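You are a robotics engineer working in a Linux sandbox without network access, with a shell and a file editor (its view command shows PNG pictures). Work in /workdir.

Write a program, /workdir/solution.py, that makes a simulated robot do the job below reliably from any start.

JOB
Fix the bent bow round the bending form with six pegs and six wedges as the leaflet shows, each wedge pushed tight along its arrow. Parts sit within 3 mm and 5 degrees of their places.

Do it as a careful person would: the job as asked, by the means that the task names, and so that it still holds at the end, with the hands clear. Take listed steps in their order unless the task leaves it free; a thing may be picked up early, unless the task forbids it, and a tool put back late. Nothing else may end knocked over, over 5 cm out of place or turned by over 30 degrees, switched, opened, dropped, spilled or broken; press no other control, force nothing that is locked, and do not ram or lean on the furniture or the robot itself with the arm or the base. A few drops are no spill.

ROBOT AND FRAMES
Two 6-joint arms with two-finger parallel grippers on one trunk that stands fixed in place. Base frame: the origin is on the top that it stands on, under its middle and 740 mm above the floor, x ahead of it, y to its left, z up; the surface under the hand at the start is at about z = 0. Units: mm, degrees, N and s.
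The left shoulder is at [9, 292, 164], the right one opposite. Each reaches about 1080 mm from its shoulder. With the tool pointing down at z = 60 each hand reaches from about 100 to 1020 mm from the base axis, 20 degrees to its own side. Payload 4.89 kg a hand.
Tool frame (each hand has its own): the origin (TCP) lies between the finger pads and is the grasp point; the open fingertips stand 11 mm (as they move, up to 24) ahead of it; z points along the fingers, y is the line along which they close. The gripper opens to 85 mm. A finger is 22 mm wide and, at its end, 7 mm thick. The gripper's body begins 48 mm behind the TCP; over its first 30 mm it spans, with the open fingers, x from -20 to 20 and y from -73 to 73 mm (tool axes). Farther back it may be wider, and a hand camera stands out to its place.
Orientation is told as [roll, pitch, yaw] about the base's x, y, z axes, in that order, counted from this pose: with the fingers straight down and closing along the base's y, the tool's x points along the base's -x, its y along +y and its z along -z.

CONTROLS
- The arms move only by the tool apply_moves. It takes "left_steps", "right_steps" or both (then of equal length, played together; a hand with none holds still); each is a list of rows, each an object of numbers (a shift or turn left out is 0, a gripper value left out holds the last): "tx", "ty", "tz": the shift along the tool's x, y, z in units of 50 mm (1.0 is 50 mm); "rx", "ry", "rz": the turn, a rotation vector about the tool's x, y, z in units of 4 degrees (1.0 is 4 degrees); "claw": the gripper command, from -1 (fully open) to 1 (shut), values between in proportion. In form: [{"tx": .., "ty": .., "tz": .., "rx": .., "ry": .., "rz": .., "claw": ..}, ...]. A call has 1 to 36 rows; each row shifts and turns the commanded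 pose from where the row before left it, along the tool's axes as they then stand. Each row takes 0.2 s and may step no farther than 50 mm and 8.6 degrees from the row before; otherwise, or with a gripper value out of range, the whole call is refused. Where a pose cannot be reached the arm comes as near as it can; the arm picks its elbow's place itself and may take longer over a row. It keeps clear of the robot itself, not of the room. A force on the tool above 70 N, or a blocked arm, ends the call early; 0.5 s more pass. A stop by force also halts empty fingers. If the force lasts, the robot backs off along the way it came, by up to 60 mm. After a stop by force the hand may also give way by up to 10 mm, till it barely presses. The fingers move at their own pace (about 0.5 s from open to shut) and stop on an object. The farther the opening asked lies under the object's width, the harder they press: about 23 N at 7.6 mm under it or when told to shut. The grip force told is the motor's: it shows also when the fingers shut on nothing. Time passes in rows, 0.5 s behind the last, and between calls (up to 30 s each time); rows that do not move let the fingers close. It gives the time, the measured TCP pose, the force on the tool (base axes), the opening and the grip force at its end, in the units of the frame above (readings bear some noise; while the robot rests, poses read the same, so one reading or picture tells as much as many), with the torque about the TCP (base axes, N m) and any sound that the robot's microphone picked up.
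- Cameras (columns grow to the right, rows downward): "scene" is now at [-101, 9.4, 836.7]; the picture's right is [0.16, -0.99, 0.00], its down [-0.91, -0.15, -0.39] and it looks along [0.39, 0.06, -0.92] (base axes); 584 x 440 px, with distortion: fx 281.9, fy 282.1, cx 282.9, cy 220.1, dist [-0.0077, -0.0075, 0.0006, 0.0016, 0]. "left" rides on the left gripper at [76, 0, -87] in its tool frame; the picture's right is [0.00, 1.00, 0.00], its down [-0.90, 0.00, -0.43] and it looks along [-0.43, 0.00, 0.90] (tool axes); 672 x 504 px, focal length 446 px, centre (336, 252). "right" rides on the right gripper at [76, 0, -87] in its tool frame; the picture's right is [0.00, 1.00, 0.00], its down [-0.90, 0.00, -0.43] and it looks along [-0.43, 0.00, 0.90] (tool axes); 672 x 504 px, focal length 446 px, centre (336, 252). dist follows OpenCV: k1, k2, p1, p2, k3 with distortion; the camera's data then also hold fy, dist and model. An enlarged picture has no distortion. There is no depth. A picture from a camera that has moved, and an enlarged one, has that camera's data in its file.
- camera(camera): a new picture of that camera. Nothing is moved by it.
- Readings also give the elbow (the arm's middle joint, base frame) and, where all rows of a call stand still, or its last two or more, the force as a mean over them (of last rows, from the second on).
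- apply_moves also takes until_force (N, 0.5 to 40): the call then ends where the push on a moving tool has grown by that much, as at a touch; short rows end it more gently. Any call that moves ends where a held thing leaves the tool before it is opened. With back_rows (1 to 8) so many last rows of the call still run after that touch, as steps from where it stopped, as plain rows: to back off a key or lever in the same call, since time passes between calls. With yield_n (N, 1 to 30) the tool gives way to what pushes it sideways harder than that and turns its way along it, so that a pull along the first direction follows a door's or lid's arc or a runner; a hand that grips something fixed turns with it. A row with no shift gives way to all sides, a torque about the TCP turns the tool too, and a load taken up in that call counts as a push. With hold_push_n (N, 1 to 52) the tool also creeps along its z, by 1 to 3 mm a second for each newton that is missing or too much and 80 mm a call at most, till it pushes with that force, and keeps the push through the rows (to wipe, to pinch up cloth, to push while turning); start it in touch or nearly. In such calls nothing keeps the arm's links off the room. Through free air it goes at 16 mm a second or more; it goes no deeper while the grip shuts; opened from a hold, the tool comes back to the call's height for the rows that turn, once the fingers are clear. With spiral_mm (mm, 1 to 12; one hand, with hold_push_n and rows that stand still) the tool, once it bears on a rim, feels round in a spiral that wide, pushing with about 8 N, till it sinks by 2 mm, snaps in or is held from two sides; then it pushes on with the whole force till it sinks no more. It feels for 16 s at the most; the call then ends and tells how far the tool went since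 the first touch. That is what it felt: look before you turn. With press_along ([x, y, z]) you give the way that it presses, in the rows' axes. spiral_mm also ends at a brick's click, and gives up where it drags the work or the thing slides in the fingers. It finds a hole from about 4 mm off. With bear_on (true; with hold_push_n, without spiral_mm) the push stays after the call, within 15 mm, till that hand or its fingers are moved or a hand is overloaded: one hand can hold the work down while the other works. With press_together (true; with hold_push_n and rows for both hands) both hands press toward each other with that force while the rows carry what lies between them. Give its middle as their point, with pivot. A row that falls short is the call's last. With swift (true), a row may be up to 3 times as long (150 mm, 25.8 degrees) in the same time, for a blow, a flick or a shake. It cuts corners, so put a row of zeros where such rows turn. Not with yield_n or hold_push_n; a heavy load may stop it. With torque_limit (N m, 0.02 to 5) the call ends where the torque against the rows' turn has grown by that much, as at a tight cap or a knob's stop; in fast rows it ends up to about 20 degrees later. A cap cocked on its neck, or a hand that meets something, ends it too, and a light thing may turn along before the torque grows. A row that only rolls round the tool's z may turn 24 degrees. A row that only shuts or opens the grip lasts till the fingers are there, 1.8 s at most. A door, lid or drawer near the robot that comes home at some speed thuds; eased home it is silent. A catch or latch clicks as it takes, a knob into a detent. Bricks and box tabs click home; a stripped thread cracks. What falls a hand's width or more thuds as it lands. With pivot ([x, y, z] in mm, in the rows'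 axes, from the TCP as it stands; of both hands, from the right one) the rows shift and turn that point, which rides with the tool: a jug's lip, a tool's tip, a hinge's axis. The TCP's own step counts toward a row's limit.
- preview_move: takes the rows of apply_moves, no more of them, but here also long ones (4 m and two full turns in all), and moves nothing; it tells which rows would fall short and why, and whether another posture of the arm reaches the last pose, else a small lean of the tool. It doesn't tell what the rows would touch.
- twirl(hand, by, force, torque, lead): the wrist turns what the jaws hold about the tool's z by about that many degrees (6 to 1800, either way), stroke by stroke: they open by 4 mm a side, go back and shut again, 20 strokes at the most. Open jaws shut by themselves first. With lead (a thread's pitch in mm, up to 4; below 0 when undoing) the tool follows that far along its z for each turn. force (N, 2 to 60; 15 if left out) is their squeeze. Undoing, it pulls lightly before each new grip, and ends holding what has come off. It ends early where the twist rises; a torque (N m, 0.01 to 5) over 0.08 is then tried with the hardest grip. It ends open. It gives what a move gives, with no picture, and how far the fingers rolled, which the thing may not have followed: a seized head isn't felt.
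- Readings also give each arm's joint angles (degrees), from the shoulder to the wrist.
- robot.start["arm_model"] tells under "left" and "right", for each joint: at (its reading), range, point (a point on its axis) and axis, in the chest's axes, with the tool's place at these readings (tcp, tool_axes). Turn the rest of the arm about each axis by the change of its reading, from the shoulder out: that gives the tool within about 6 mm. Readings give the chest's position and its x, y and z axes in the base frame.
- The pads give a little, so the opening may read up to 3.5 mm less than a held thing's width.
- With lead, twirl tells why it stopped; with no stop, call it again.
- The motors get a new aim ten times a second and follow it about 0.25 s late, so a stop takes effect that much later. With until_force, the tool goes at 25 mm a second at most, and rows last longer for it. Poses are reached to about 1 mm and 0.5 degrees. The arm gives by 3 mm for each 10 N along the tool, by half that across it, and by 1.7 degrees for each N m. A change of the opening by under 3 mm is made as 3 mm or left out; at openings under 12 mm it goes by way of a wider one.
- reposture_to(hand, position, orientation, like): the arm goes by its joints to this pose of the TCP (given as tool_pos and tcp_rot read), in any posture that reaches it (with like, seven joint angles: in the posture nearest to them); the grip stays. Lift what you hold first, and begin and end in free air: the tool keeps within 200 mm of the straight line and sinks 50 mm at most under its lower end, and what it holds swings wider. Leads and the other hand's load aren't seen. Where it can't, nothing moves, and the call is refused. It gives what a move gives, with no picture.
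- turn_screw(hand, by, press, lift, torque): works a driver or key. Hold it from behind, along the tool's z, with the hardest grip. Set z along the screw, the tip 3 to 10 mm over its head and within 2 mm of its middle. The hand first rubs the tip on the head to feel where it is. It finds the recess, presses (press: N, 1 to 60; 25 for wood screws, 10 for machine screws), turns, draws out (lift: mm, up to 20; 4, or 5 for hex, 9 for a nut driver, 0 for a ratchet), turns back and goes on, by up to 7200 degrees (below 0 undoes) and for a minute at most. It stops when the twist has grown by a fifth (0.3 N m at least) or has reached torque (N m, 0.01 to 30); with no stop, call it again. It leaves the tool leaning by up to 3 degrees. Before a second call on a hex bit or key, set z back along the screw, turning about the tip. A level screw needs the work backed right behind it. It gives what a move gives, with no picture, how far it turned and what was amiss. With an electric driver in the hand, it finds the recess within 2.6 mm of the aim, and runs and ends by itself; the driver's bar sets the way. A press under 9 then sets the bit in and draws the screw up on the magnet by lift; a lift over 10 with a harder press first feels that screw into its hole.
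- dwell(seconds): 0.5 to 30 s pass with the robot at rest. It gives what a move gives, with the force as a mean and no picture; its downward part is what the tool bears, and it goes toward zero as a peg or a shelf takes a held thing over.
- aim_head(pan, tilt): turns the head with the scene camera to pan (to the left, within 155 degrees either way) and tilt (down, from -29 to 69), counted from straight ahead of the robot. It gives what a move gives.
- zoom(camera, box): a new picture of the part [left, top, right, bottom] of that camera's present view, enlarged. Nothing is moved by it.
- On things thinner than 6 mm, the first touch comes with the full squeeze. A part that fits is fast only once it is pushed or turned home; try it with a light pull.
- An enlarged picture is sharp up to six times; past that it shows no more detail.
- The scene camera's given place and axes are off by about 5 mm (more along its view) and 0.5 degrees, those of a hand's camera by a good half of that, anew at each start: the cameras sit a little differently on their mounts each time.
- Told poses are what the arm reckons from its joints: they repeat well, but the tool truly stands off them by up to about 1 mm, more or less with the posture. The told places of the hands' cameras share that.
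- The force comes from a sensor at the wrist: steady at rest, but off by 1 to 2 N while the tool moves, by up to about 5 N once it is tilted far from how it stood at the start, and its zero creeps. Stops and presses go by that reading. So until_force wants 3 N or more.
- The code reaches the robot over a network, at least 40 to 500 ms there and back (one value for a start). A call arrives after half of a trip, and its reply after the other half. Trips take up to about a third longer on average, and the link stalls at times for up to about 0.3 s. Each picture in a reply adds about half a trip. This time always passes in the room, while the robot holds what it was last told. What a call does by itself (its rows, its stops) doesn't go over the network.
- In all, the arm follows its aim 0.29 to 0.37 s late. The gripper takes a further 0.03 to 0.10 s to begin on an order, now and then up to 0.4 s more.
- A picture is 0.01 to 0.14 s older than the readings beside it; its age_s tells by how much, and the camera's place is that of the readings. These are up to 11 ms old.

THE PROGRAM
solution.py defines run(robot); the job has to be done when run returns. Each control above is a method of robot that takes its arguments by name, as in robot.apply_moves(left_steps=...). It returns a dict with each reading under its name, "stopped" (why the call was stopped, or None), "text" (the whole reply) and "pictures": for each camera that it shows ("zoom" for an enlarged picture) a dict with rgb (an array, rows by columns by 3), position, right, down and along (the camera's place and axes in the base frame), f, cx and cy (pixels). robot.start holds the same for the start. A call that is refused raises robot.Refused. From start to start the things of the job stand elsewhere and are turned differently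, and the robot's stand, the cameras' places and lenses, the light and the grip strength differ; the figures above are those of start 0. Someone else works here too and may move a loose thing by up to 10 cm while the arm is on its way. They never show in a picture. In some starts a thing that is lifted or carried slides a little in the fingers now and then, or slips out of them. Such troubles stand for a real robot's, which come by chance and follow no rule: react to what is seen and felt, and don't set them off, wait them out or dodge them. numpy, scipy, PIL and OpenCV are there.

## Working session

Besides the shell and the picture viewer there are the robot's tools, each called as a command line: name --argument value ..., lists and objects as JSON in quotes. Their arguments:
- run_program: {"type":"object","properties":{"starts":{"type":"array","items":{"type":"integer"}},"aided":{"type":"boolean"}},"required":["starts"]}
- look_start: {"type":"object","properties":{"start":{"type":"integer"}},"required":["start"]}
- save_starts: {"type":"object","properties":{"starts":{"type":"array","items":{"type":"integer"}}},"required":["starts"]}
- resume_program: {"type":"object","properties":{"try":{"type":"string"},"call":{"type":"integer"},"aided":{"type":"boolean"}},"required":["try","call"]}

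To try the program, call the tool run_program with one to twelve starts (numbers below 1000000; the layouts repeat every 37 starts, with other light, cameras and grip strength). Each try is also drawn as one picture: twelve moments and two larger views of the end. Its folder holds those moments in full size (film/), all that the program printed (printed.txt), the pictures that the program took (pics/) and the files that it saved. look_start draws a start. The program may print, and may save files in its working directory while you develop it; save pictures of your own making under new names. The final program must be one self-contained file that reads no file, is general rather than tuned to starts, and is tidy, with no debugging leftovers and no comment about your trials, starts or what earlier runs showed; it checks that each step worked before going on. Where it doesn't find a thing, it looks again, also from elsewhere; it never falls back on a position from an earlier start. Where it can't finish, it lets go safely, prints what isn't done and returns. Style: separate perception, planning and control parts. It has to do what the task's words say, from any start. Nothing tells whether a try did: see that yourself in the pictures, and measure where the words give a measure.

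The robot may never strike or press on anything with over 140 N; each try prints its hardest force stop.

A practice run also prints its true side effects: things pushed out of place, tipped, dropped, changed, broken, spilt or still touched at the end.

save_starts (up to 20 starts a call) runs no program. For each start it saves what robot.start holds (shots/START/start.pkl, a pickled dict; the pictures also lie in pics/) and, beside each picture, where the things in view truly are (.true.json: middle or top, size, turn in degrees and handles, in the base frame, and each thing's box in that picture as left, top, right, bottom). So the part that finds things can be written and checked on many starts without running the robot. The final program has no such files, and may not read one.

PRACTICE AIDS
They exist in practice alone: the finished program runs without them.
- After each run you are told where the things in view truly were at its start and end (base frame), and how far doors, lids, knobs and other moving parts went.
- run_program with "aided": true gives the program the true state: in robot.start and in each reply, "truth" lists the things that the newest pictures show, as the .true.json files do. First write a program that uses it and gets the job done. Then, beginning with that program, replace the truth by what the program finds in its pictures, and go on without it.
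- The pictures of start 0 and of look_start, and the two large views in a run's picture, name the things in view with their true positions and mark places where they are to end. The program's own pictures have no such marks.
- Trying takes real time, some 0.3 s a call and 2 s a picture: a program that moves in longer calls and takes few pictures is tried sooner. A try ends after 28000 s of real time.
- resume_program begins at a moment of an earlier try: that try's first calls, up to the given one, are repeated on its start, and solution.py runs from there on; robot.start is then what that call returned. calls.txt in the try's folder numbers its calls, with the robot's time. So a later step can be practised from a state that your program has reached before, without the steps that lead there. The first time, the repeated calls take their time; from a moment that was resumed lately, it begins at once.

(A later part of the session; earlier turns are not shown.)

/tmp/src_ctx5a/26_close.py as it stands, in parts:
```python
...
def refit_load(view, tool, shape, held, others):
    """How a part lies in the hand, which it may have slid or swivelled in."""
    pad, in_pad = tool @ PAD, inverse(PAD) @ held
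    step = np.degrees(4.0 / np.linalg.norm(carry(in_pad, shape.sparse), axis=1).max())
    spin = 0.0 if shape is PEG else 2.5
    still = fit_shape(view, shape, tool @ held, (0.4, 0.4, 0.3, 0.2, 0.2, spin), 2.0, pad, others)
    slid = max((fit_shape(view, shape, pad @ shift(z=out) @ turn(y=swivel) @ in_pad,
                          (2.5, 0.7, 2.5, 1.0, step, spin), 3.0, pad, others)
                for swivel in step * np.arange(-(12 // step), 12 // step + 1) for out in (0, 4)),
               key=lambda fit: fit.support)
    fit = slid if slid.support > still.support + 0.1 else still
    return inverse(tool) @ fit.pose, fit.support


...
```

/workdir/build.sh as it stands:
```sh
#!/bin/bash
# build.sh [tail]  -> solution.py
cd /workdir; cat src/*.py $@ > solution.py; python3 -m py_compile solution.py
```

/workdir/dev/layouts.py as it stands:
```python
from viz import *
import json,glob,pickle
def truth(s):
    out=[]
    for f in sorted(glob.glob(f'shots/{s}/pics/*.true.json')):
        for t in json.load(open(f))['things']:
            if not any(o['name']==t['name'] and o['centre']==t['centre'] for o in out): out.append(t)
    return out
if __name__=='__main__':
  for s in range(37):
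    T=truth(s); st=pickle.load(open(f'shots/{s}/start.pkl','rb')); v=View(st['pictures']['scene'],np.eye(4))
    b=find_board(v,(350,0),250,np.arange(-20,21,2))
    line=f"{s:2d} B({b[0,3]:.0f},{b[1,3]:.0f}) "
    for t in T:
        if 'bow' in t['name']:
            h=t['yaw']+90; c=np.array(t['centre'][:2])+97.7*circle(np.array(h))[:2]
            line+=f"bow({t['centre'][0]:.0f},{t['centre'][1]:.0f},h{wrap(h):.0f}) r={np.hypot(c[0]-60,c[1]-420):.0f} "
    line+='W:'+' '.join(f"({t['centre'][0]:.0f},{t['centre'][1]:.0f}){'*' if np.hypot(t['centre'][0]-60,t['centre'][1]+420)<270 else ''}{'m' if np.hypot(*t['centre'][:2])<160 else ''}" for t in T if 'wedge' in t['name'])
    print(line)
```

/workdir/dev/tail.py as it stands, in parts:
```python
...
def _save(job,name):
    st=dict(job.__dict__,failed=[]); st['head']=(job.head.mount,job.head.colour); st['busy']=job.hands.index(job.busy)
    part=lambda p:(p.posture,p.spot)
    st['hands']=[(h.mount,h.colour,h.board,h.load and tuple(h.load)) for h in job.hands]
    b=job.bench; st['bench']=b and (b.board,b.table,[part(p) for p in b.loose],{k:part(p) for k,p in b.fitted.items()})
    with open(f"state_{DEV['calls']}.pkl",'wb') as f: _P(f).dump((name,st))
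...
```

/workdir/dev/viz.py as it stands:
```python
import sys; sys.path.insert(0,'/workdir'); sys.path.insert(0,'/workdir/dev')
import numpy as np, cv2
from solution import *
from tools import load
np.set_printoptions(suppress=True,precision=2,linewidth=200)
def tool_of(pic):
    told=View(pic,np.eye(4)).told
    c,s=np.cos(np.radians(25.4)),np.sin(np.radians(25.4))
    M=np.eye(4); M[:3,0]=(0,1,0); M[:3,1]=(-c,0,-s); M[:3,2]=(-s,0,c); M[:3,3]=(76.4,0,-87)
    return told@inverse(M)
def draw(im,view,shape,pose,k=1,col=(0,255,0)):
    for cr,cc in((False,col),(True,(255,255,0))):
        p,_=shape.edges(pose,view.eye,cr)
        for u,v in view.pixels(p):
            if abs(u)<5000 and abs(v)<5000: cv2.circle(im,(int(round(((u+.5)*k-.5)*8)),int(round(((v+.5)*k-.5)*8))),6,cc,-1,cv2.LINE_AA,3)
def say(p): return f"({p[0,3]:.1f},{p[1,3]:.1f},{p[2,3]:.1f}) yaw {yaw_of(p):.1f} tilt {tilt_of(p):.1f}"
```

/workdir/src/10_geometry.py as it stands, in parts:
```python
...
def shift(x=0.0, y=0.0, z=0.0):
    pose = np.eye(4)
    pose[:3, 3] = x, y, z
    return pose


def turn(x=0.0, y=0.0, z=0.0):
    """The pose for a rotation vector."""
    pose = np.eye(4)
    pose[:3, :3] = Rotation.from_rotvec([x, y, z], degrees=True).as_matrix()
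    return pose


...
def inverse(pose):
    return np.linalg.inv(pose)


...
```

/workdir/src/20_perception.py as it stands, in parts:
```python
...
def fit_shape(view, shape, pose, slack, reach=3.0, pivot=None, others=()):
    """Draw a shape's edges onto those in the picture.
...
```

```bash
cd /workdir && cat dev/t_plan.py dev/t_help.py; time python3 dev/t_plan.py 2>&1 | tail -50
```

```text
from viz import *
from layouts import truth
import pickle,time,sys
def make(s):
    T=truth(s); st=pickle.load(open(f'shots/{s}/start.pkl','rb')); v=View(st['pictures']['scene'],np.eye(4)); v.balance(table_colour([v]))
    b=find_board(v,(350,0),250,np.arange(-20,21,2)); bench=Bench(b,(np.array([-405,-600]),np.array([395,600])))
    A=[Arm(st['arm_model'][k],np.array(st['chest position'])) for k in('left','right')]
    for t in T:
        c=t['centre']
        if 'bow' in t['name']: h=t['yaw']+90; bench.note(Part(BOW_FLAT,level(*(np.array(c)-9.5*circle(np.array(h)))[:2],0,h)))
        if 'wedge' in t['name']: bench.note(Part(WEDGE_UPRIGHT,level(c[0],c[1],0,t['yaw'])))
        if 'walnut' in t['name']: bench.note(Part(PEG_UPRIGHT,level(c[0],c[1],6,0)))
        if 'block' in t['name']: bench.note(Part(BLOCK_FLAT,level(c[0],c[1],0,t['yaw'])))
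        if 'leaflet' in t['name']: bench.note(Part(LEAFLET_LEANING,level(c[0]-18,c[1],0,t['yaw']+90)))
    return bench,A,v
def step(bench,A,shape,goals):
    out=''; P=Planner(bench,A,[])
    for k in range(5):
        m=None
        for c in P.moves(shape,goals,A[1]):
            if any(clear_routes(c.arm,rest_pose(c.arm),way_out(c.take)[-1],hand_points(c.grip.opening),bench.room()+bench.things()+P.robot(c.arm))): m=c; break
            P.failed.append(c); out+='x'
        if m is None: return out+'NONE'+str([(p.spot[:2,3].round(),round(yaw_of(p.spot))) for p in bench.all_of(shape)]),None
        out+=('L' if m.arm.side>0 else 'R')+('' if not m.parked else f'r{tilt_of(m.take):.0f}'+'e'*int(m.grip.width>50))
        bench.forget(m.part)
        if not m.parked: return out,m
        out+='>'; bench.note(resting(m.parked,m.target))
    return out+'LOOP',None
if __name__=='__main__':
  for s in map(int,sys.argv[1:]) if sys.argv[1:] else range(37):
    t=time.time(); bench,A,v=make(s); line=f'{s} '
    line+=step(bench,A,BOW,bow_goals(bench.board))[0]+' |'; bench.fitted['bow']=resting(BOW_FLAT,bench.board@BOW_SEAT)
    for i,st in enumerate(STATIONS):
        if i in(0,3): o,m=step(bench,A,PEG,peg_goals(bench.board,st)); line+=' '+o
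        bench.fitted[st,PEG]=resting(PEG_UPRIGHT,bench.board@st.peg)
    bench.forget(*bench.all_of(PEG)); line+=' |'
    for st in STATIONS[:len(bench.all_of(WEDGE))]:
        o,m=step(bench,A,WEDGE,wedge_goals(bench.board,st)); line+=' '+o
        if m is None: break
        bench.fitted[st,WEDGE]=resting(WEDGE_UPRIGHT,bench.board@st.wedge_at(*st.drawn))
    print(line,round(time.time()-t),flush=True)
from t_plan import *
import time
for s in range(37):
    bench,A,v=make(s); o,m=step(bench,A,BOW,bow_goals(bench.board))
    if m is None: print(s,o); continue
    t=time.time()
    tool=m.target@inverse(m.part.pose)@m.take; h=A[m.arm is A[0]]
    robot=TRUNK+m.arm.as_obstacles(shift(z=55)@tool)+m.arm.as_obstacles(tool)
    sights=carry(bench.board,np.vstack([HOLES,SCREWS,carry(BOW_SEAT,BOW.sparse[::12])]))
    L=overlooks(h,sights,robot,bench.room()+bench.things(),45)
    push=bench.board@hand_down(BOW_OUTER+20,0,44+24,90*np.sign(yaw_of(inverse(bench.board)@tool@FINGERS_DOWN)))
    print(s,o,say(inverse(bench.board)@tool@FINGERS_DOWN),len(L),[(say(inverse(bench.board)@p@FINGERS_DOWN)[:-9],round(q,2),round(clearance(h,p[None],hand_points(0),m.arm.as_obstacles(push)+m.arm.as_obstacles(shift(z=46)@push))[0])) for p,q in L[:2]],round(time.time()-t,1))
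0 R | R R | R R R R xxxRr40>R 8
1 L | R R | R R R R R R 5
2 L | R R | R R R R L Rr0e>R 6
3 R | R R | R R R L Rr0>R 5
4 L | R R | R R R Rr0>L L L 9
5 L | R R | R R R Rr20>R Rr0e>R 8
6 L | R R | R R R R R R 5
7 L | R R | R R R R R R 5
8 R | R R | R R L R Rr20>R 5
9 L | R R | R R R R L Rr20>L 6
10 L | R R | R R R R R L 4
11 L | R R | R R R R R Rr0>R 7
12 L | R R | R R R L 5
13 R | R R | R R R R L 4
14 L | R R | R R R R R R 4
15 L | R R | R R R R R R 4
16 L | R R | R R R R R 5
17 L | R R | R R R R R 4
18 R | R R | R R L L Rr0>R 6
19 R | R R | R L R Rr0e>L 7
20 L | R R | R R R R L Rr20>R 8
21 L | R R | R R R R xL 5
22 L | R R | R R R R NONE[(array([ 242., -199.]), -162)] 4
23 R | R R | R R R R Rr20>R Rr20>R 9
24 R | R R | R R R L 4
25 L | R R | R R R xR L Rr20>R 8
26 L | R R | R R R R L L 4
27 L | R R | R R R R Rr0e>L Rr0>L 10
28 R | R R | R R R R L 4
29 L | R R | R R R R 3
30 L | R R | R R R R R L 5
31 R | R R | R R R R L Lr0>R 6
32 L | R R | R R R R R L 5
33 L | R R | R R R R R 4
34 L | R R | R R R xL L L 5
35 L | R R | R R R R R Rr0e>R 6
36 L | R R | R R R Rr0>R Rr20>R 8
real	3m29.659s
user	4m20.006s
sys	0m0.791s
```

```bash
cd /workdir && time python3 dev/t_help.py 2>&1 | tail -50
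```

```text
0 R (133.2,0.0,57.0) yaw -90.0 tilt 0.0 18 [('(-86.3,52.6,235.0) yaw -20.4', np.float64(0.56), 71), ('(-112.0,62.2,290.0) yaw -20.4', np.float64(0.59), 98)] 0.1
1 L (133.2,-0.0,57.0) yaw -90.0 tilt 0.0 15 [('(-104.4,-56.2,290.0) yaw 27.8', np.float64(0.56), 76), ('(-121.1,17.0,290.0) yaw -2.2', np.float64(0.61), 62)] 0.1
2 L (133.2,0.0,57.0) yaw -90.0 tilt 0.0 16 [('(-106.0,-53.0,290.0) yaw 26.4', np.float64(0.56), 78), ('(-120.9,20.6,290.0) yaw -3.6', np.float64(0.61), 63)] 0.1
3 R (132.5,27.7,57.0) yaw -75.0 tilt 0.0 14 [('(-118.7,-14.9,290.0) yaw 10.5', np.float64(0.56), 69), ('(-70.3,121.8,290.0) yaw -49.5', np.float64(0.46), 116)] 0.1
4 L (133.2,-0.0,57.0) yaw -90.0 tilt 0.0 13 [('(-101.1,-62.1,290.0) yaw 30.5', np.float64(0.56), 71), ('(-121.1,10.2,290.0) yaw 0.5', np.float64(0.61), 61)] 0.1
5 L (133.2,-0.0,57.0) yaw -90.0 tilt 0.0 17 [('(-87.8,-25.2,235.0) yaw 18.2', np.float64(0.56), 59), ('(-113.9,-33.8,290.0) yaw 18.2', np.float64(0.56), 87)] 0.1
6 L (133.2,0.0,57.0) yaw -90.0 tilt 0.0 16 [('(-105.0,-55.0,290.0) yaw 27.3', np.float64(0.56), 78), ('(-121.0,18.4,290.0) yaw -2.7', np.float64(0.61), 63)] 0.1
7 L (133.2,-0.0,57.0) yaw -90.0 tilt 0.0 15 [('(-103.7,-57.5,290.0) yaw 28.4', np.float64(0.56), 75), ('(-121.1,15.5,290.0) yaw -1.6', np.float64(0.61), 62)] 0.1
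8 R (133.2,0.0,57.0) yaw -90.0 tilt 0.0 15 [('(-80.0,66.5,235.0) yaw -27.9', np.float64(0.56), 58), ('(-104.3,79.4,290.0) yaw -27.9', np.float64(0.59), 86)] 0.1
9 L (133.2,0.0,57.0) yaw -90.0 tilt 0.0 14 [('(-120.7,0.6,290.0) yaw 4.3', np.float64(0.59), 65), ('(-73.2,-54.7,235.0) yaw 34.3', np.float64(0.51), 48)] 0.1
10 L (133.2,0.0,57.0) yaw -90.0 tilt 0.0 15 [('(-121.0,4.1,290.0) yaw 2.9', np.float64(0.59), 64), ('(-74.8,-52.4,235.0) yaw 32.9', np.float64(0.51), 48)] 0.1
11 L (133.2,-0.0,57.0) yaw -90.0 tilt 0.0 15 [('(-104.9,-55.1,290.0) yaw 27.4', np.float64(0.56), 77), ('(-121.0,18.2,290.0) yaw -2.6', np.float64(0.61), 62)] 0.1
12 L (132.5,27.7,57.0) yaw -75.0 tilt 0.0 18 [('(-106.9,-51.2,290.0) yaw 25.6', np.float64(0.59), 77), ('(-42.5,-85.5,235.0) yaw 55.6', np.float64(0.46), 55)] 0.1
13 R (133.2,-0.0,57.0) yaw -90.0 tilt 0.0 18 [('(-88.2,46.8,235.0) yaw -17.5', np.float64(0.56), 70), ('(-114.5,55.1,290.0) yaw -17.5', np.float64(0.61), 97)] 0.1
14 L (133.2,0.0,57.0) yaw -90.0 tilt 0.0 16 [('(-105.3,-54.4,290.0) yaw 27.0', np.float64(0.56), 78), ('(-121.0,19.0,290.0) yaw -3.0', np.float64(0.61), 63)] 0.1
15 L (132.5,-27.7,57.0) yaw -105.0 tilt 0.0 11 [('(-120.9,19.8,290.0) yaw -3.3', np.float64(0.61), 63), ('(-55.7,-109.7,290.0) yaw 56.7', np.float64(0.46), 85)] 0.1
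16 L (124.8,53.6,57.0) yaw -60.0 tilt 0.0 19 [('(-49.6,-113.5,290.0) yaw 59.5', np.float64(0.56), 75), ('(-102.3,-60.0,290.0) yaw 29.5', np.float64(0.56), 71)] 0.1
17 L (132.5,-27.7,57.0) yaw -105.0 tilt 0.0 16 [('(-111.8,-39.8,290.0) yaw 20.7', np.float64(0.56), 86), ('(-119.3,34.9,290.0) yaw -9.3', np.float64(0.61), 66)] 0.1
18 R (133.2,0.0,57.0) yaw -90.0 tilt 0.0 15 [('(-80.1,66.3,235.0) yaw -27.8', np.float64(0.56), 73), ('(-104.4,79.2,290.0) yaw -27.8', np.float64(0.59), 100)] 0.1
19 R (133.2,-0.0,57.0) yaw -90.0 tilt 0.0 16 [('(-79.9,66.6,235.0) yaw -28.0', np.float64(0.56), 74), ('(-104.2,79.6,290.0) yaw -28.0', np.float64(0.59), 102)] 0.1
20 L (133.2,-0.0,57.0) yaw -90.0 tilt 0.0 16 [('(-103.3,-58.2,290.0) yaw 28.7', np.float64(0.56), 77), ('(-121.1,14.8,290.0) yaw -1.3', np.float64(0.61), 63)] 0.1
21 L (133.2,-0.0,57.0) yaw -90.0 tilt 0.0 16 [('(-106.9,-51.1,290.0) yaw 25.6', np.float64(0.56), 78), ('(-120.7,22.7,290.0) yaw -4.4', np.float64(0.61), 62)] 0.1
22 L (133.2,0.0,57.0) yaw -90.0 tilt 0.0 16 [('(-84.9,-33.0,235.0) yaw 22.3', np.float64(0.56), 55), ('(-110.3,-43.5,290.0) yaw 22.3', np.float64(0.59), 83)] 0.1
23 R (133.2,-0.0,57.0) yaw -90.0 tilt 0.0 18 [('(-75.6,117.1,290.0) yaw -46.7', np.float64(0.56), 116), ('(-88.7,45.3,235.0) yaw -16.7', np.float64(0.56), 69)] 0.1
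24 R (124.8,53.6,57.0) yaw -60.0 tilt 0.0 13 [('(-87.4,-81.5,290.0) yaw 39.9', np.float64(0.56), 32), ('(-112.3,61.4,290.0) yaw -20.1', np.float64(0.49), 92)] 0.1
25 L (133.2,0.0,57.0) yaw -90.0 tilt 0.0 16 [('(-104.6,-55.8,290.0) yaw 27.6', np.float64(0.56), 79), ('(-121.0,17.5,290.0) yaw -2.4', np.float64(0.61), 64)] 0.1
26 L (132.5,27.7,57.0) yaw 105.0 tilt 0.0 17 [('(-105.5,-54.0,290.0) yaw 26.9', np.float64(0.56), 77), ('(-120.9,19.4,290.0) yaw -3.1', np.float64(0.61), 62)] 0.1
27 L (133.2,0.0,57.0) yaw 90.0 tilt 0.0 13 [('(-120.9,2.9,290.0) yaw 3.4', np.float64(0.56), 65), ('(-74.2,-53.2,235.0) yaw 33.4', np.float64(0.46), 49)] 0.1
28 R (133.2,-0.0,57.0) yaw -90.0 tilt 0.0 18 [('(-87.6,48.6,235.0) yaw -18.4', np.float64(0.56), 68), ('(-113.7,57.3,290.0) yaw -18.4', np.float64(0.61), 96)] 0.1
29 L (132.5,27.7,57.0) yaw -75.0 tilt 0.0 19 [('(-85.3,-32.0,235.0) yaw 21.7', np.float64(0.56), 56), ('(-110.8,-42.2,290.0) yaw 21.7', np.float64(0.59), 84)] 0.1
30 L (133.2,0.0,57.0) yaw -90.0 tilt 0.0 16 [('(-105.5,-54.0,290.0) yaw 26.9', np.float64(0.56), 78), ('(-120.9,19.4,290.0) yaw -3.1', np.float64(0.61), 63)] 0.1
31 R (133.2,0.0,57.0) yaw -90.0 tilt 0.0 18 [('(-87.5,49.0,235.0) yaw -18.6', np.float64(0.56), 69), ('(-113.6,57.7,290.0) yaw -18.6', np.float64(0.61), 96)] 0.1
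32 L (133.2,0.0,57.0) yaw -90.0 tilt 0.0 16 [('(-104.0,-56.9,290.0) yaw 28.2', np.float64(0.56), 79), ('(-121.1,16.2,290.0) yaw -1.8', np.float64(0.61), 64)] 0.1
33 L (133.2,-0.0,57.0) yaw 90.0 tilt 0.0 14 [('(-121.1,15.3,290.0) yaw -1.5', np.float64(0.59), 63), ('(-79.4,-44.6,235.0) yaw 28.5', np.float64(0.49), 49)] 0.1
34 L (133.2,-0.0,57.0) yaw -90.0 tilt 0.0 12 [('(-118.5,-16.0,290.0) yaw 10.9', np.float64(0.56), 70), ('(-64.9,-65.5,235.0) yaw 40.9', np.float64(0.49), 53)] 0.1
35 L (133.2,0.0,57.0) yaw -90.0 tilt 0.0 16 [('(-106.0,-53.0,290.0) yaw 26.4', np.float64(0.56), 78), ('(-120.9,20.6,290.0) yaw -3.6', np.float64(0.61), 63)] 0.1
36 L (133.2,0.0,57.0) yaw -90.0 tilt 0.0 16 [('(-105.3,-54.4,290.0) yaw 27.0', np.float64(0.56), 79), ('(-121.0,19.0,290.0) yaw -3.0', np.float64(0.61), 63)] 0.1
real	0m21.461s
user	0m29.531s
sys	0m0.448s
```

```bash
cd /workdir && python3 - <<'E'
import re
p='src/26_close.py'; s=open(p).read()
old=s[s.index("    still = fit_shape(view, shape, tool @ held"):s.index("    return inverse(tool) @ fit.pose, fit.support\n")]
new='''    fit = fit_shape(view, shape, tool @ held, (0.4, 0.4, 0.3, 0.2, 0.2, spin), 2.0, pad, others)
    for most in (12, 30):
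        swivels = step * np.arange(-(most // step), most // step + 1)
        slid = max((fit_shape(view, shape, pad @ shift(z=out) @ turn(y=swivel) @ in_pad,
                              (2.5, 0.7, 2.5, 1.0, step, spin), 3.0, pad, others)
                    for swivel in swivels for out in (0, 4)), key=lambda each: each.support)
        if slid.support > fit.support + 0.1:
            fit = slid
        if fit.support > 0.6:
            break
'''
s=s.replace(old,new); open(p,'w').write(s)
p='dev/tail.py'; s=open(p).read()
s=s.replace("st=dict(job.__dict__,failed=[]);","st=dict(job.__dict__,failed=[],just_seen=());")
open(p,'w').write(s)
E
./build.sh dev/tail.py
```

```text
(no output)
```

run_program --starts '[50,60,61,64,65,71]' --aided true

```text
start 50: the program ran to its end; ended at 745 s after 423 calls; force stops 0; side effects: none; picture: runs/022_start50/film.png
truly, at the start (base frame, mm): bent oak bow middle [288.0, 401.0, 10.0], turned 123.0 degrees; walnut peg middle [489.0, -212.0, 40.0], turned -88.0 degrees; cherry wedge middle [286.0, -208.0, 11.0], turned 54.0 degrees; walnut peg middle [491.0, -262.0, 40.0], turned -88.0 degrees; walnut peg middle [493.0, -312.0, 40.0], turned -88.0 degrees; cherry wedge middle [363.0, -350.0, 11.0], turned 155.0 degrees; walnut peg middle [539.0, -210.0, 40.0], turned -88.0 degrees; cherry wedge middle [188.0, -182.0, 11.0], turned -88.0 degrees; walnut peg middle [541.0, -260.0, 40.0], turned -88.0 degrees; cherry wedge middle [197.0, -271.0, 11.0], turned -44.0 degrees; walnut peg middle [543.0, -310.0, 40.0], turned -88.0 degrees; cherry wedge middle [376.0, -223.0, 11.0], turned -159.0 degrees; leaflet middle [620.0, 56.0, 133.0], turned -89.0 degrees; peg block middle [516.0, -261.0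, 13.0], turned -88.0 degrees
truly, at the end (base frame, mm): bent oak bow middle [361.0, 45.0, 40.0], turned -90.0 degrees; walnut peg middle [294.0, 178.0, 39.0], turned -100.0 degrees; cherry wedge middle [464.0, 88.0, 41.0], turned 119.0 degrees; walnut peg middle [476.0, 94.0, 39.0], turned -96.0 degrees; cherry wedge middle [464.0, 3.0, 41.0], turned -118.0 degrees; walnut peg middle [394.0, 171.0, 39.0], turned -93.0 degrees; cherry wedge middle [391.0, 158.0, 41.0], turned 169.0 degrees; walnut peg middle [476.0, -3.0, 39.0], turned -89.0 degrees; cherry wedge middle [296.0, 165.0, 41.0], turned -173.0 degrees; walnut peg middle [394.0, -81.0, 39.0], turned -88.0 degrees; cherry wedge middle [391.0, -68.0, 41.0], turned -169.0 degrees; walnut peg middle [294.0, -88.0, 39.0], turned -74.0 degrees; cherry wedge middle [295.0, -74.0, 41.0], turned 173.0 degrees
done: find the parts
done: lay the bow
done: set the left crown peg
done: set the left leg peg
done: set the left shoulder peg
done: set the right crown peg
done: set the right leg peg
done: set the right shoulder peg
done: drive the left crown wedge
done: drive the left leg wedge
done: drive the left shoulder wedge
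done: check the wedges with the left ones in
done: drive the right crown wedge
done: drive the right leg wedge
done: drive the right shoulder wedge
done: check the wedges with the right ones in

start 60: the program ran to its end; ended at 805 s after 467 calls; force stops 0; side effects: none; picture: runs/022_start60/film.png
truly, at the start (base frame, mm): bent oak bow middle [372.0, 429.0, 10.0], turned 91.0 degrees; walnut peg middle [466.0, -241.0, 40.0], turned -72.0 degrees; cherry wedge middle [196.0, -201.0, 11.0], turned 106.0 degrees; walnut peg middle [481.0, -289.0, 40.0], turned -72.0 degrees; cherry wedge middle [75.0, -275.0, 11.0], turned 103.0 degrees; walnut peg middle [497.0, -336.0, 40.0], turned -72.0 degrees; cherry wedge middle [251.0, -346.0, 11.0], turned -45.0 degrees; walnut peg middle [513.0, -226.0, 40.0], turned -72.0 degrees; cherry wedge middle [293.0, -212.0, 11.0], turned -22.0 degrees; walnut peg middle [529.0, -273.0, 40.0], turned -72.0 degrees; cherry wedge middle [101.0, -15.0, 11.0], turned 132.0 degrees; walnut peg middle [544.0, -321.0, 40.0], turned -72.0 degrees; cherry wedge middle [388.0, -320.0, 11.0], turned -124.0 degrees; leaflet middle [635.0, 38.0, 133.0], turned -89.0 degrees; peg block middle [505.0, -281.0, 13.0], turned -72.0 degrees
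truly, at the end (base frame, mm): bent oak bow middle [361.0, 45.0, 40.0], turned -90.0 degrees; walnut peg middle [476.0, 94.0, 39.0], turned -60.0 degrees; cherry wedge middle [464.0, 88.0, 41.0], turned 117.0 degrees; walnut peg middle [394.0, 171.0, 39.0], turned -62.0 degrees; cherry wedge middle [391.0, -68.0, 41.0], turned -167.0 degrees; walnut peg middle [476.0, -3.0, 39.0], turned -56.0 degrees; cherry wedge middle [464.0, 3.0, 41.0], turned -117.0 degrees; walnut peg middle [294.0, 178.0, 39.0], turned -69.0 degrees; cherry wedge middle [296.0, 165.0, 41.0], turned -173.0 degrees; walnut peg middle [294.0, -88.0, 39.0], turned -49.0 degrees; cherry wedge middle [295.0, -74.0, 41.0], turned 173.0 degrees; walnut peg middle [394.0, -81.0, 39.0], turned -56.0 degrees; cherry wedge middle [391.0, 158.0, 41.0], turned 168.0 degrees
done: find the parts
done: lay the bow
done: set the left crown peg
done: set the left leg peg
done: set the left shoulder peg
done: set the right crown peg
done: set the right leg peg
done: set the right shoulder peg
done: drive the left crown wedge
done: drive the left leg wedge
done: drive the left shoulder wedge
done: check the wedges with the left ones in
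done: drive the right crown wedge
done: drive the right leg wedge
done: drive the right shoulder wedge
done: check the wedges with the right ones in

start 61: the program ran to its end; ended at 912 s after 457 calls; force stops 0; side effects: none; picture: runs/022_start61/film.png
truly, at the start (base frame, mm): bent oak bow middle [249.0, 371.0, 10.0], turned 100.0 degrees; walnut peg middle [427.0, -255.0, 40.0], turned -101.0 degrees; cherry wedge middle [192.0, -141.0, 11.0], turned 94.0 degrees; walnut peg middle [418.0, -304.0, 40.0], turned -101.0 degrees; cherry wedge middle [283.0, -421.0, 11.0], turned -142.0 degrees; walnut peg middle [408.0, -353.0, 40.0], turned -101.0 degrees; cherry wedge middle [360.0, -459.0, 11.0], turned -59.0 degrees; walnut peg middle [476.0, -265.0, 40.0], turned -101.0 degrees; cherry wedge middle [255.0, -223.0, 11.0], turned -51.0 degrees; walnut peg middle [467.0, -314.0, 40.0], turned -101.0 degrees; walnut peg middle [457.0, -363.0, 40.0], turned -101.0 degrees; cherry wedge middle [140.0, -283.0, 11.0], turned 6.0 degrees; leaflet middle [649.0, -25.0, 133.0], turned -91.0 degrees; peg block middle [442.0, -309.0, 13.0], turned -101.0 degrees
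truly, at the end (base frame, mm): bent oak bow middle [361.0, -5.0, 40.0], turned -90.0 degrees; walnut peg middle [476.0, -53.0, 39.0], turned -87.0 degrees; cherry wedge middle [296.0, 115.0, 41.0], turned -173.0 degrees; walnut peg middle [394.0, 121.0, 39.0], turned -91.0 degrees; cherry wedge middle [391.0, 108.0, 41.0], turned 169.0 degrees; walnut peg middle [476.0, 44.0, 39.0], turned -91.0 degrees; cherry wedge middle [464.0, 38.0, 41.0], turned 118.0 degrees; walnut peg middle [394.0, -131.0, 39.0], turned -87.0 degrees; cherry wedge middle [295.0, -124.0, 41.0], turned 173.0 degrees; walnut peg middle [294.0, -138.0, 39.0], turned -81.0 degrees; cherry wedge middle [391.0, -118.0, 41.0], turned -168.0 degrees; walnut peg middle [294.0, 128.0, 39.0], turned -104.0 degrees; cherry wedge middle [464.0, -47.0, 41.0], turned -117.0 degrees
done: find the parts
done: lay the bow
done: set the left crown peg
done: set the left leg peg
done: set the left shoulder peg
done: set the right crown peg
done: set the right leg peg
done: set the right shoulder peg
done: drive the left crown wedge
done: drive the left leg wedge
done: drive the left shoulder wedge
done: check the wedges with the left ones in
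done: drive the right crown wedge
done: drive the right leg wedge
done: drive the right shoulder wedge
done: check the wedges with the right ones in

start 64: the program ran to its end; ended at 956 s after 472 calls; force stops 0; side effects: none; picture: runs/022_start64/film.png
truly, at the start (base frame, mm): bent oak bow middle [261.0, 425.0, 10.0], turned -161.0 degrees; walnut peg middle [315.0, -170.0, 40.0], turned -73.0 degrees; cherry wedge middle [279.0, -355.0, 11.0], turned -36.0 degrees; walnut peg middle [329.0, -218.0, 40.0], turned -73.0 degrees; cherry wedge middle [188.0, -148.0, 11.0], turned 92.0 degrees; walnut peg middle [343.0, -266.0, 40.0], turned -73.0 degrees; cherry wedge middle [497.0, -364.0, 11.0], turned 39.0 degrees; walnut peg middle [362.0, -156.0, 40.0], turned -73.0 degrees; cherry wedge middle [280.0, -96.0, 11.0], turned -178.0 degrees; walnut peg middle [377.0, -203.0, 40.0], turned -73.0 degrees; cherry wedge middle [61.0, -190.0, 11.0], turned 163.0 degrees; walnut peg middle [391.0, -251.0, 40.0], turned -73.0 degrees; cherry wedge middle [551.0, -206.0, 11.0], turned -138.0 degrees; leaflet middle [588.0, 68.0, 133.0], turned -90.0 degrees; peg block middle [353.0, -211.0, 13.0], turned -73.0 degrees
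truly, at the end (base frame, mm): bent oak bow middle [311.0, 95.0, 40.0], turned -90.0 degrees; walnut peg middle [244.0, 228.0, 39.0], turned -65.0 degrees; cherry wedge middle [414.0, 53.0, 41.0], turned -119.0 degrees; walnut peg middle [426.0, 144.0, 39.0], turned -63.0 degrees; cherry wedge middle [414.0, 138.0, 41.0], turned 119.0 degrees; walnut peg middle [344.0, 221.0, 39.0], turned -61.0 degrees; cherry wedge middle [246.0, 215.0, 41.0], turned -173.0 degrees; walnut peg middle [244.0, -38.0, 39.0], turned -48.0 degrees; cherry wedge middle [245.0, -25.0, 41.0], turned 173.0 degrees; walnut peg middle [426.0, 46.0, 39.0], turned -60.0 degrees; cherry wedge middle [341.0, 208.0, 41.0], turned 170.0 degrees; walnut peg middle [344.0, -31.0, 39.0], turned -57.0 degrees; cherry wedge middle [341.0, -18.0, 41.0], turned -167.0 degrees
done: find the parts
lay the bow: the bow slipped from the hand
done: lay the bow
done: set the left crown peg
done: set the left leg peg
done: set the left shoulder peg
done: set the right crown peg
done: set the right leg peg
done: set the right shoulder peg
done: drive the left crown wedge
done: drive the left leg wedge
done: drive the left shoulder wedge
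done: check the wedges with the left ones in
done: drive the right crown wedge
done: drive the right leg wedge
done: drive the right shoulder wedge
done: check the wedges with the right ones in

start 65: the program ran to its end; ended at 879 s after 450 calls; force stops 0; side effects: none; picture: runs/022_start65/film.png
truly, at the start (base frame, mm): bent oak bow middle [320.0, 456.0, 10.0], turned 124.0 degrees; walnut peg middle [489.0, -245.0, 40.0], turned -70.0 degrees; cherry wedge middle [421.0, -344.0, 11.0], turned -96.0 degrees; walnut peg middle [506.0, -292.0, 40.0], turned -70.0 degrees; cherry wedge middle [92.0, -169.0, 11.0], turned -173.0 degrees; walnut peg middle [523.0, -339.0, 40.0], turned -70.0 degrees; cherry wedge middle [164.0, -263.0, 11.0], turned -93.0 degrees; walnut peg middle [536.0, -228.0, 40.0], turned -70.0 degrees; walnut peg middle [553.0, -275.0, 40.0], turned -70.0 degrees; cherry wedge middle [271.0, -204.0, 11.0], turned -13.0 degrees; walnut peg middle [570.0, -322.0, 40.0], turned -70.0 degrees; cherry wedge middle [242.0, -257.0, 11.0], turned -170.0 degrees; leaflet middle [618.0, 61.0, 133.0], turned -89.0 degrees; peg block middle [530.0, -284.0, 13.0], turned -70.0 degrees
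truly, at the end (base frame, mm): bent oak bow middle [361.0, 45.0, 40.0], turned -90.0 degrees; walnut peg middle [476.0, 94.0, 39.0], turned -67.0 degrees; cherry wedge middle [464.0, 3.0, 41.0], turned -118.0 degrees; walnut peg middle [394.0, 171.0, 39.0], turned -63.0 degrees; cherry wedge middle [296.0, 165.0, 41.0], turned -173.0 degrees; walnut peg middle [476.0, -3.0, 39.0], turned -56.0 degrees; cherry wedge middle [391.0, -68.0, 41.0], turned -169.0 degrees; walnut peg middle [294.0, 178.0, 39.0], turned -75.0 degrees; cherry wedge middle [295.0, -74.0, 41.0], turned 173.0 degrees; walnut peg middle [294.0, -88.0, 39.0], turned -43.0 degrees; cherry wedge middle [463.0, 88.0, 41.0], turned 119.0 degrees; walnut peg middle [394.0, -81.0, 39.0], turned -57.0 degrees; cherry wedge middle [391.0, 158.0, 41.0], turned 169.0 degrees
done: find the parts
done: lay the bow
done: set the left crown peg
done: set the left leg peg
done: set the left shoulder peg
done: set the right crown peg
done: set the right leg peg
done: set the right shoulder peg
done: drive the left crown wedge
done: drive the left leg wedge
done: drive the left shoulder wedge
done: check the wedges with the left ones in
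done: drive the right crown wedge
drive the right leg wedge: the wedge slipped from the hand
done: drive the right leg wedge
done: drive the right shoulder wedge
done: check the wedges with the right ones in

start 71: the program ran to its end; ended at 780 s after 401 calls; force stops 0; side effects: none; picture: runs/022_start71/film.png
truly, at the start (base frame, mm): bent oak bow middle [407.0, 476.0, 10.0], turned -11.0 degrees; walnut peg middle [329.0, -191.0, 40.0], turned -93.0 degrees; cherry wedge middle [148.0, -185.0, 11.0], turned -67.0 degrees; walnut peg middle [327.0, -241.0, 40.0], turned -93.0 degrees; walnut peg middle [325.0, -291.0, 40.0], turned -93.0 degrees; cherry wedge middle [41.0, -250.0, 11.0], turned 77.0 degrees; walnut peg middle [379.0, -193.0, 40.0], turned -93.0 degrees; cherry wedge middle [217.0, -141.0, 11.0], turned 97.0 degrees; walnut peg middle [377.0, -243.0, 40.0], turned -93.0 degrees; cherry wedge middle [260.0, -157.0, 11.0], turned -88.0 degrees; walnut peg middle [375.0, -293.0, 40.0], turned -93.0 degrees; leaflet middle [548.0, 68.0, 133.0], turned -90.0 degrees
truly, at the end (base frame, mm): bent oak bow middle [261.0, 95.0, 40.0], turned -90.0 degrees; walnut peg middle [376.0, 47.0, 39.0], turned -84.0 degrees; cherry wedge middle [196.0, 215.0, 41.0], turned -173.0 degrees; walnut peg middle [294.0, 221.0, 39.0], turned -91.0 degrees; cherry wedge middle [195.0, -24.0, 41.0], turned 173.0 degrees; walnut peg middle [376.0, 144.0, 39.0], turned -91.0 degrees; cherry wedge middle [291.0, -18.0, 41.0], turned -168.0 degrees; walnut peg middle [294.0, -31.0, 39.0], turned -87.0 degrees; cherry wedge middle [291.0, 208.0, 41.0], turned 170.0 degrees; walnut peg middle [194.0, -38.0, 39.0], turned -73.0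 degrees; cherry wedge middle [364.0, 138.0, 41.0], turned 117.0 degrees; walnut peg middle [194.0, 228.0, 39.0], turned -104.0 degrees; cherry wedge middle [364.0, 53.0, 41.0], turned -118.0 degrees
done: find the parts
done: lay the bow
done: set the left crown peg
done: set the left leg peg
done: set the left shoulder peg
done: set the right crown peg
done: set the right leg peg
done: set the right shoulder peg
done: drive the left crown wedge
done: drive the left leg wedge
done: drive the left shoulder wedge
done: check the wedges with the left ones in
done: drive the right crown wedge
done: drive the right leg wedge
done: drive the right shoulder wedge
done: check the wedges with the right ones in
```

```bash
cd /workdir; cat dev/lg.sh; grep -n "slipped" runs/022_start6[45]/log.txt; for r in 64 65; do n=$(grep -n "slipped" runs/022_start$r/log.txt | head -1 | cut -d: -f1); sed -n "$((n-12)),$((n+28))p" runs/022_start$r/log.txt | cut -c1-260; echo ------; done
```

```text
#!/bin/bash
# lg.sh run from to : compact log between call numbers
awk -v a=$2 -v b=$3 '{ if ($1 ~ /^[0-9]+$/) c=$1; if (c>=a && c<=b) print }' runs/$1*/log.txt | grep -v "${4:-identify}" | sed 's/follow<move<//; s/follow<travel</T:/; s/STOP stopped in row/STOP/; s/([a-z]* hand): the force on the tool changed by as much as was asked.*//; s/ T \[[^]]*\]//; s/{.camera.: //' | cut -c1-${5:-210}
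runs/022_start64/log.txt:156:##### lay the bow: the bow slipped from the hand | call 78 real 108
runs/022_start65/log.txt:499:##### drive the right leg wedge: the wedge slipped from the hand | call 331 real 407
  find bow [('BOW_FLAT', '(257.7,434.5,0.0) yaw -71.0 tilt 0.0', [([261.0, 425.0, 10.0], -161.0, 0)])]
 69 preview left hand would fall short: row 11 (row  (row 11: the arm would meet the robot's body; short by 8.0 mm and 0.0 degrees; no clear po
 70 preview left hand would fall short: row 13 (row  (row 13: the arm would meet the robot's body; short by 8.0 mm and 0.0 degrees; no clear po
 71 preview left hand would fall short: row 27 (row  (row 27: the arm would meet the robot's body; short by 8.0 mm and 0.0 degrees; no clear po
 72 preview left hand would fall short: row 22 (row  (row 22: the arm would meet the robot's body; short by 8.0 mm and 0.0 degrees; no clear po
 74 t141.4 l follow<travel<approach rows 31 [317.7, 346.0, 111.9] [-0.3, -0.1, -145.6] F [0.2, 0.2, -0.2] T [-0.03, 0.01, 0.02] w 32.1 
  MOVE BOW_FLAT (257.7,434.5,0.0) yaw -71.0 tilt 0.0 take (317.7,345.7,27.0) yaw -146.0 tilt 0.0 target (330.8,95.2,40.0) yaw 0.1 tilt 0.0 parked None w 14
 75 camera confirm<fetch<lay_bow {'camera': 'left'}
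   refit bow (257.4,434.3,0.0) yaw -70.2 tilt 0.0 0.95 [([261.0, 425.0, 10.0], -161.0, 0)]
 76 t146.5 l follow<move<pick rows 18 [318.7, 346.8, 26.8] [0.1, 0.0, -145.5] F [0.3, 0.2, 0.2] T [-0.05, 0.03, -0.02] w 32.1 
 77 t148.1 l set_opening<pick<fetch rows 2 [318.7, 346.8, 26.7] [0.1, 0.0, -145.5] F [0.8, 0.1, 0.6] T [0.02, 0.28, -0.01] w 14.4 
 78 t150.5 l follow<move<pick rows 9 [318.2, 346.5, 111.9] [0.4, 0.1, -145.3] F [0.2, 0.0, -0.9] T [-0.02, 0.01, -0.01] w 0.0 STOP stopped in row 9 (left hand): the held thing left the tool; the commanded pose is now the measured one
##### lay the bow: the bow slipped from the hand | call 78 real 108
 79 t151.9 l follow<move<rise rows 2 [317.8, 346.5, 124.0] [0.3, 0.0, -145.3] F [0.7, 0.2, -0.8] T [-0.02, 0.11, 0.0] w 0.0 
 81 t159.5 l follow<travel<look_over rows 31 [261.3, 377.7, 234.9] [-0.1, -0.1, 91.3] F [0.5, -0.3, -0.8] T [0.02, 0.08, -0.03] w 0.0 
 82 camera look_over<look_for<recover {'camera': 'left'}
   identify bow [373. 457.   0.] ('BOW_FLAT', '(280.1,441.3,0.0) yaw -71.8 tilt 0.0') 0.96
  find bow [('BOW_FLAT', '(280.1,441.3,0.0) yaw -71.8 tilt 0.0', [([283.0, 432.0, 10.0], -162.0, 0)])]
 84 t165.9 l follow<travel<look_over rows 20 [274.5, 133.1, 235.0] [0.0, -0.1, -53.2] F [0.5, 0.9, -0.5] T [-0.13, 0.09, 0.01] w 0.0 
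 85 camera look_over<look_for<recover {'camera': 'left'}
  find bow []
 87 t171.1 l follow<travel<look_over rows 16 [262.1, 390.5, 234.2] [0.1, 0.0, 63.1] F [0.3, -0.2, -0.4] T [0.03, 0.03, 0.02] w 0.0 
 88 camera look_over<look_for<fetch {'camera': 'left'}
   identify bow [365. 405.   0.] ('BOW_FLAT', '(280.1,441.0,0.0) yaw -71.6 tilt 0.0') 0.96
   identify bow [128. 693.   0.] ('BOW_FLAT', '(243.8,550.7,0.0) yaw 108.1 tilt 0.0') 0.21
  find bow [('BOW_FLAT', '(280.1,441.0,0.0) yaw -71.6 tilt 0.0', [([283.0, 432.0, 10.0], -162.0, 0)])]
 90 t175.2 l follow<travel<approach rows 7 [313.5, 338.9, 112.2] [0.1, 0.0, 18.6] F [0.4, 0.3, -0.3] T [-0.04, 0.05, 0.02] w 32.1 
  MOVE BOW_FLAT (280.1,441.0,0.0) yaw -71.6 tilt 0.0 take (313.9,339.3,27.0) yaw 18.4 tilt 0.0 target (327.8,95.2,40.0) yaw 0.1 tilt 0.0 parked None w 14
 91 camera confirm<fetch<lay_bow {'camera': 'left'}
   refit bow (280.0,440.9,0.0) yaw -72.1 tilt 0.0 0.96 [([283.0, 432.0, 10.0], -162.0, 0)]
 92 t180.4 l follow<move<pick rows 19 [314.0, 339.1, 27.4] [-0.4, 0.3, 17.6] F [0.5, 0.2, 0.0] T [-0.04, 0.07, -0.01] w 32.1 
 93 t182.0 l set_opening<pick<fetch rows 2 [314.0, 339.1, 27.5] [-0.4, 0.2, 17.6] F [0.8, 0.2, 0.7] T [0.0, 0.27, 0.03] w 14.7 
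 94 t184.8 l follow<move<pick rows 9 [313.4, 338.2, 112.1] [-0.3, 0.1, 17.7] F [0.4, 0.2, -2.1] T [-0.14, 0.0, 0.01] w 14.7 
 96 t190.5 l follow<travel<lay_bow rows 22 [436.2, 96.7, 112.3] [-0.5, 0.0, 89.9] F [0.2, 0.5, -1.7] T [-0.08, -0.09, 0.01] w 14.7 
 98 t199.1 r follow<travel<watch_bow rows 36 [263.9, -83.4, 289.9] [-0.1, 0.2, -7.0] F [0.6, -0.1, 0.1] T [0.02, 0.09, -0.01] w 0.0 
 99 t201.7 r follow<travel<watch_bow rows 8 [181.1, 98.0, 289.4] [0.1, 0.2, 3.1] F [-0.3, -0.6, 0.3] T [0.1, -0.06, -0.01] w 0.0 
 100 camera measure<lower_bow<<genexpr> {'camera': 'right'}
  load bow moved [-0.21  0.01  0.08] [0.09 0.   0.64] 0.87 (328.5,97.0,94.5) yaw -0.7 tilt 0.3 [([339.0, 97.0, 94.0], -90.0, 1)]
 101 t205.1 l follow<move<move_exactly rows 4 [434.4, 96.2, 83.5] [-0.2, 0.0, 90.4] F [0.6, 0.9, -1.6] T [-0.11, -0.03, 0.02] w 14.7 
 102 t207.7 l follow<move<lower rows 9 [435.7, 96.2, 57.6] [0.0, 0.6, 90.5] F [1.2, 0.2, 0.2] T [-0.01, -0.08, 0.0] w 14.7 STOP stopped in row 9 (left hand): the force on the tool changed by as much as was asked; the commanded pose now lies on the row's line
 103 camera measure<lower_bow<<genexpr> {'camera': 'right'}
------
 321 t641.0 r follow<travel<rest rows 36 [-154.7, -749.9, 156.0] [-0.2, -0.2, -103.0] F [1.5, -0.9, 0.8] T [0.14, 0.21, -0.04] w 0.0 
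 322 t643.9 r follow<travel<rest rows 10 [-234.1, -661.1, 343.6] [-0.1, -0.3, -120.2] F [0.6, -0.6, 0.5] T [0.08, 0.12, -0.05] w 0.0 
 324 t653.0 l follow<travel<approach rows 36 [550.4, 397.9, 115.9] [-0.1, 0.0, 102.9] F [-0.5, 0.5, 0.0] T [-0.09, -0.08, -0.02] w 32.1 
 325 t658.3 l follow<travel<approach rows 22 [162.9, -234.2, 116.4] [0.1, 0.1, 93.8] F [-0.3, -0.2, 0.3] T [0.02, -0.04, -0.01] w 32.1 
  MOVE WEDGE_UPRIGHT (164.9,-263.3,-0.0) yaw -92.7 tilt 0.0 take (166.4,-234.4,31.0) yaw 94.0 tilt 0.0 target (319.3,-86.5,41.0) yaw 152.5 tilt 0.0 parked None w 18
 326 camera confirm<fetch<place_wedge {'camera': 'left'}
   refit wedge (164.1,-262.4,0.0) yaw -93.2 tilt 0.0 0.83 [([164.0, -263.0, 11.0], -93.0, 0)]
   identify wedge [ 165. -263.   -0.] ('WEDGE_UPRIGHT', '(164.1,-262.4,0.0) yaw -93.2 tilt 0.0') 0.83
 327 t663.8 l follow<move<pick rows 19 [166.1, -233.6, 31.5] [0.1, 0.1, 93.3] F [-0.1, 0.0, 0.3] T [-0.01, -0.02, -0.01] w 32.1 
 328 t665.3 l set_opening<pick<fetch rows 2 [166.1, -233.6, 31.6] [0.1, 0.1, 93.3] F [-0.2, -0.1, 0.4] T [0.01, -0.04, -0.01] w 18.4 
 329 t668.1 l follow<move<pick rows 9 [165.9, -233.9, 116.5] [0.1, 0.1, 93.3] F [0.1, 0.3, -0.2] T [-0.05, 0.01, -0.03] w 18.4 
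 331 t670.7 l follow<travel<place_wedge rows 16 [249.1, -171.6, 119.6] [0.2, 0.0, 40.3] F [0.2, 0.1, 0.4] T [-0.03, 0.01, -0.01] w 0.0 STOP stopped in row 8 (left hand): the held thing left the tool; the commanded pose is now the measured one
##### drive the right leg wedge: the wedge slipped from the hand | call 331 real 407
 332 t672.0 l follow<move<rise rows 2 [249.4, -171.3, 123.8] [0.2, 0.0, 40.3] F [0.1, 0.0, 0.0] T [-0.03, 0.0, -0.02] w 0.0 
 334 t674.5 l follow<travel<look_over rows 4 [201.0, -228.3, 235.1] [0.0, 0.1, 60.3] F [0.1, 0.1, -0.2] T [-0.03, 0.02, -0.02] w 0.0 
 335 camera look_over<look_for<recover {'camera': 'left'}
   identify wedge [ 300. -181.    0.] ('WEDGE_ON_SIDE', '(288.1,-188.5,0.0) yaw -144.4 tilt 0.0') 0.95
   identify wedge [ 229. -353.    0.] ('WEDGE_UPRIGHT', '(216.0,-368.5,0.0) yaw 59.9 tilt 0.0') 0.3
  find wedge [('WEDGE_ON_SIDE', '(288.1,-188.5,0.0) yaw -144.4 tilt 0.0', [([288.0, -189.0, 5.0], -144.0, 90)])]
 337 t680.4 l follow<travel<look_over rows 16 [323.4, 82.5, 235.9] [0.0, 0.3, -52.3] F [-0.3, -0.2, 0.1] T [0.03, -0.06, -0.01] w 0.0 
 338 camera look_over<look_for<recover {'camera': 'left'}
   identify wedge [ 276. -197.    0.] ('WEDGE_ON_SIDE', '(288.3,-189.3,-0.0) yaw -143.9 tilt 0.0') 0.91
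  find wedge [('WEDGE_ON_SIDE', '(288.3,-189.3,-0.0) yaw -143.9 tilt 0.0', [([288.0, -189.0, 5.0], -144.0, 90)])]
 340 t685.5 l follow<travel<approach rows 13 [203.7, -393.9, 115.8] [0.4, 0.1, -112.9] F [-0.4, 0.2, 0.3] T [-0.03, -0.06, -0.01] w 32.1 
  MOVE WEDGE_UPRIGHT (216.9,-368.5,-0.0) yaw 60.4 tilt 0.0 take (202.4,-393.6,31.0) yaw -113.0 tilt 0.0 target (319.3,-86.5,41.0) yaw 152.5 tilt 0.0 parked None w 18
 341 camera confirm<fetch<place_wedge {'camera': 'left'}
   refit wedge (215.8,-368.6,0.0) yaw 60.0 tilt 0.0 0.91 [([216.0, -368.0, 11.0], 60.0, 0)]
   identify wedge [ 217. -368.   -0.] ('WEDGE_UPRIGHT', '(215.8,-368.6,0.0) yaw 60.0 tilt 0.0') 0.91
 342 t690.8 l follow<move<pick rows 18 [201.0, -394.6, 31.3] [0.0, -0.2, -113.4] F [-0.3, -0.2, 1.0] T [0.01, -0.05, 0.0] w 32.1 
 343 t692.3 l set_opening<pick<fetch rows 2 [201.0, -394.6, 31.3] [0.0, -0.2, -113.4] F [-0.1, -0.3, 0.6] T [0.01, -0.01, 0.0] w 18.4 
 344 t695.0 l follow<move<pick rows 9 [202.0, -394.2, 116.0] [-0.1, -0.2, -113.4] F [-0.1, -0.2, 0.0] T [0.01, -0.02, -0.03] w 18.4 
 346 t698.9 l follow<travel<place_wedge rows 13 [345.5, -100.5, 122.3] [0.1, 0.1, -20.9] F [-0.1, -0.2, 0.0] T [0.01, -0.02, -0.01] w 18.4 
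 347 camera place_wedge<drive_wedge<attempt {'camera': 'left'}
  arrow [0.04 0.17]
  load wedge moved [ 0.   -0.08 -0.02] [-0.01  0.01 -0.45] 0.68 (318.7,-87.0,102.2) yaw 152.9 tilt 0.3 [([318.0, -87.0, 102.0], 153.0, 0)]
 348 t701.4 l follow<move<move_exactly rows 4 [346.2, -100.0, 86.5] [-0.1, -0.5, -21.0] F [0.0, 0.0, 0.2] T [-0.02, -0.01, -0.02] w 18.4 
 349 t704.0 l follow<move<lower rows 9 [345.8, -99.8, 61.3] [-0.1, -0.5, -21.5] F [0.0, -0.1, 1.2] T [-0.03, -0.02, -0.01] w 18.4 STOP stopped in row 9 (left hand): the force on the tool changed by as much as was asked; the commanded pose now lies on the row's
 350 t705.6 l set_opening<release<place_wedge rows 2 [345.8, -99.8, 61.3] [-0.1, -0.5, -21.5] F [-0.2, 0.0, 0.1] T [-0.02, -0.03, 0.0] w 23.2 
 351 t707.3 l follow<move<rise rows 4 [345.8, -99.7, 106.5] [-0.1, -0.5, -21.5] F [-0.3, 0.1, -0.1] T [-0.03, -0.04, -0.01] w 23.2 
 353 t708.9 l follow<travel<sight_wedge rows 2 [361.7, -116.3, 106.6] [0.0, 0.2, -27.3] F [-0.2, 0.3, 0.2] T [-0.06, -0.04, -0.01] w 0.0 
 354 camera measure_wedge<sight_wedge<drive_wedge {'camera': 'left'}
------
```

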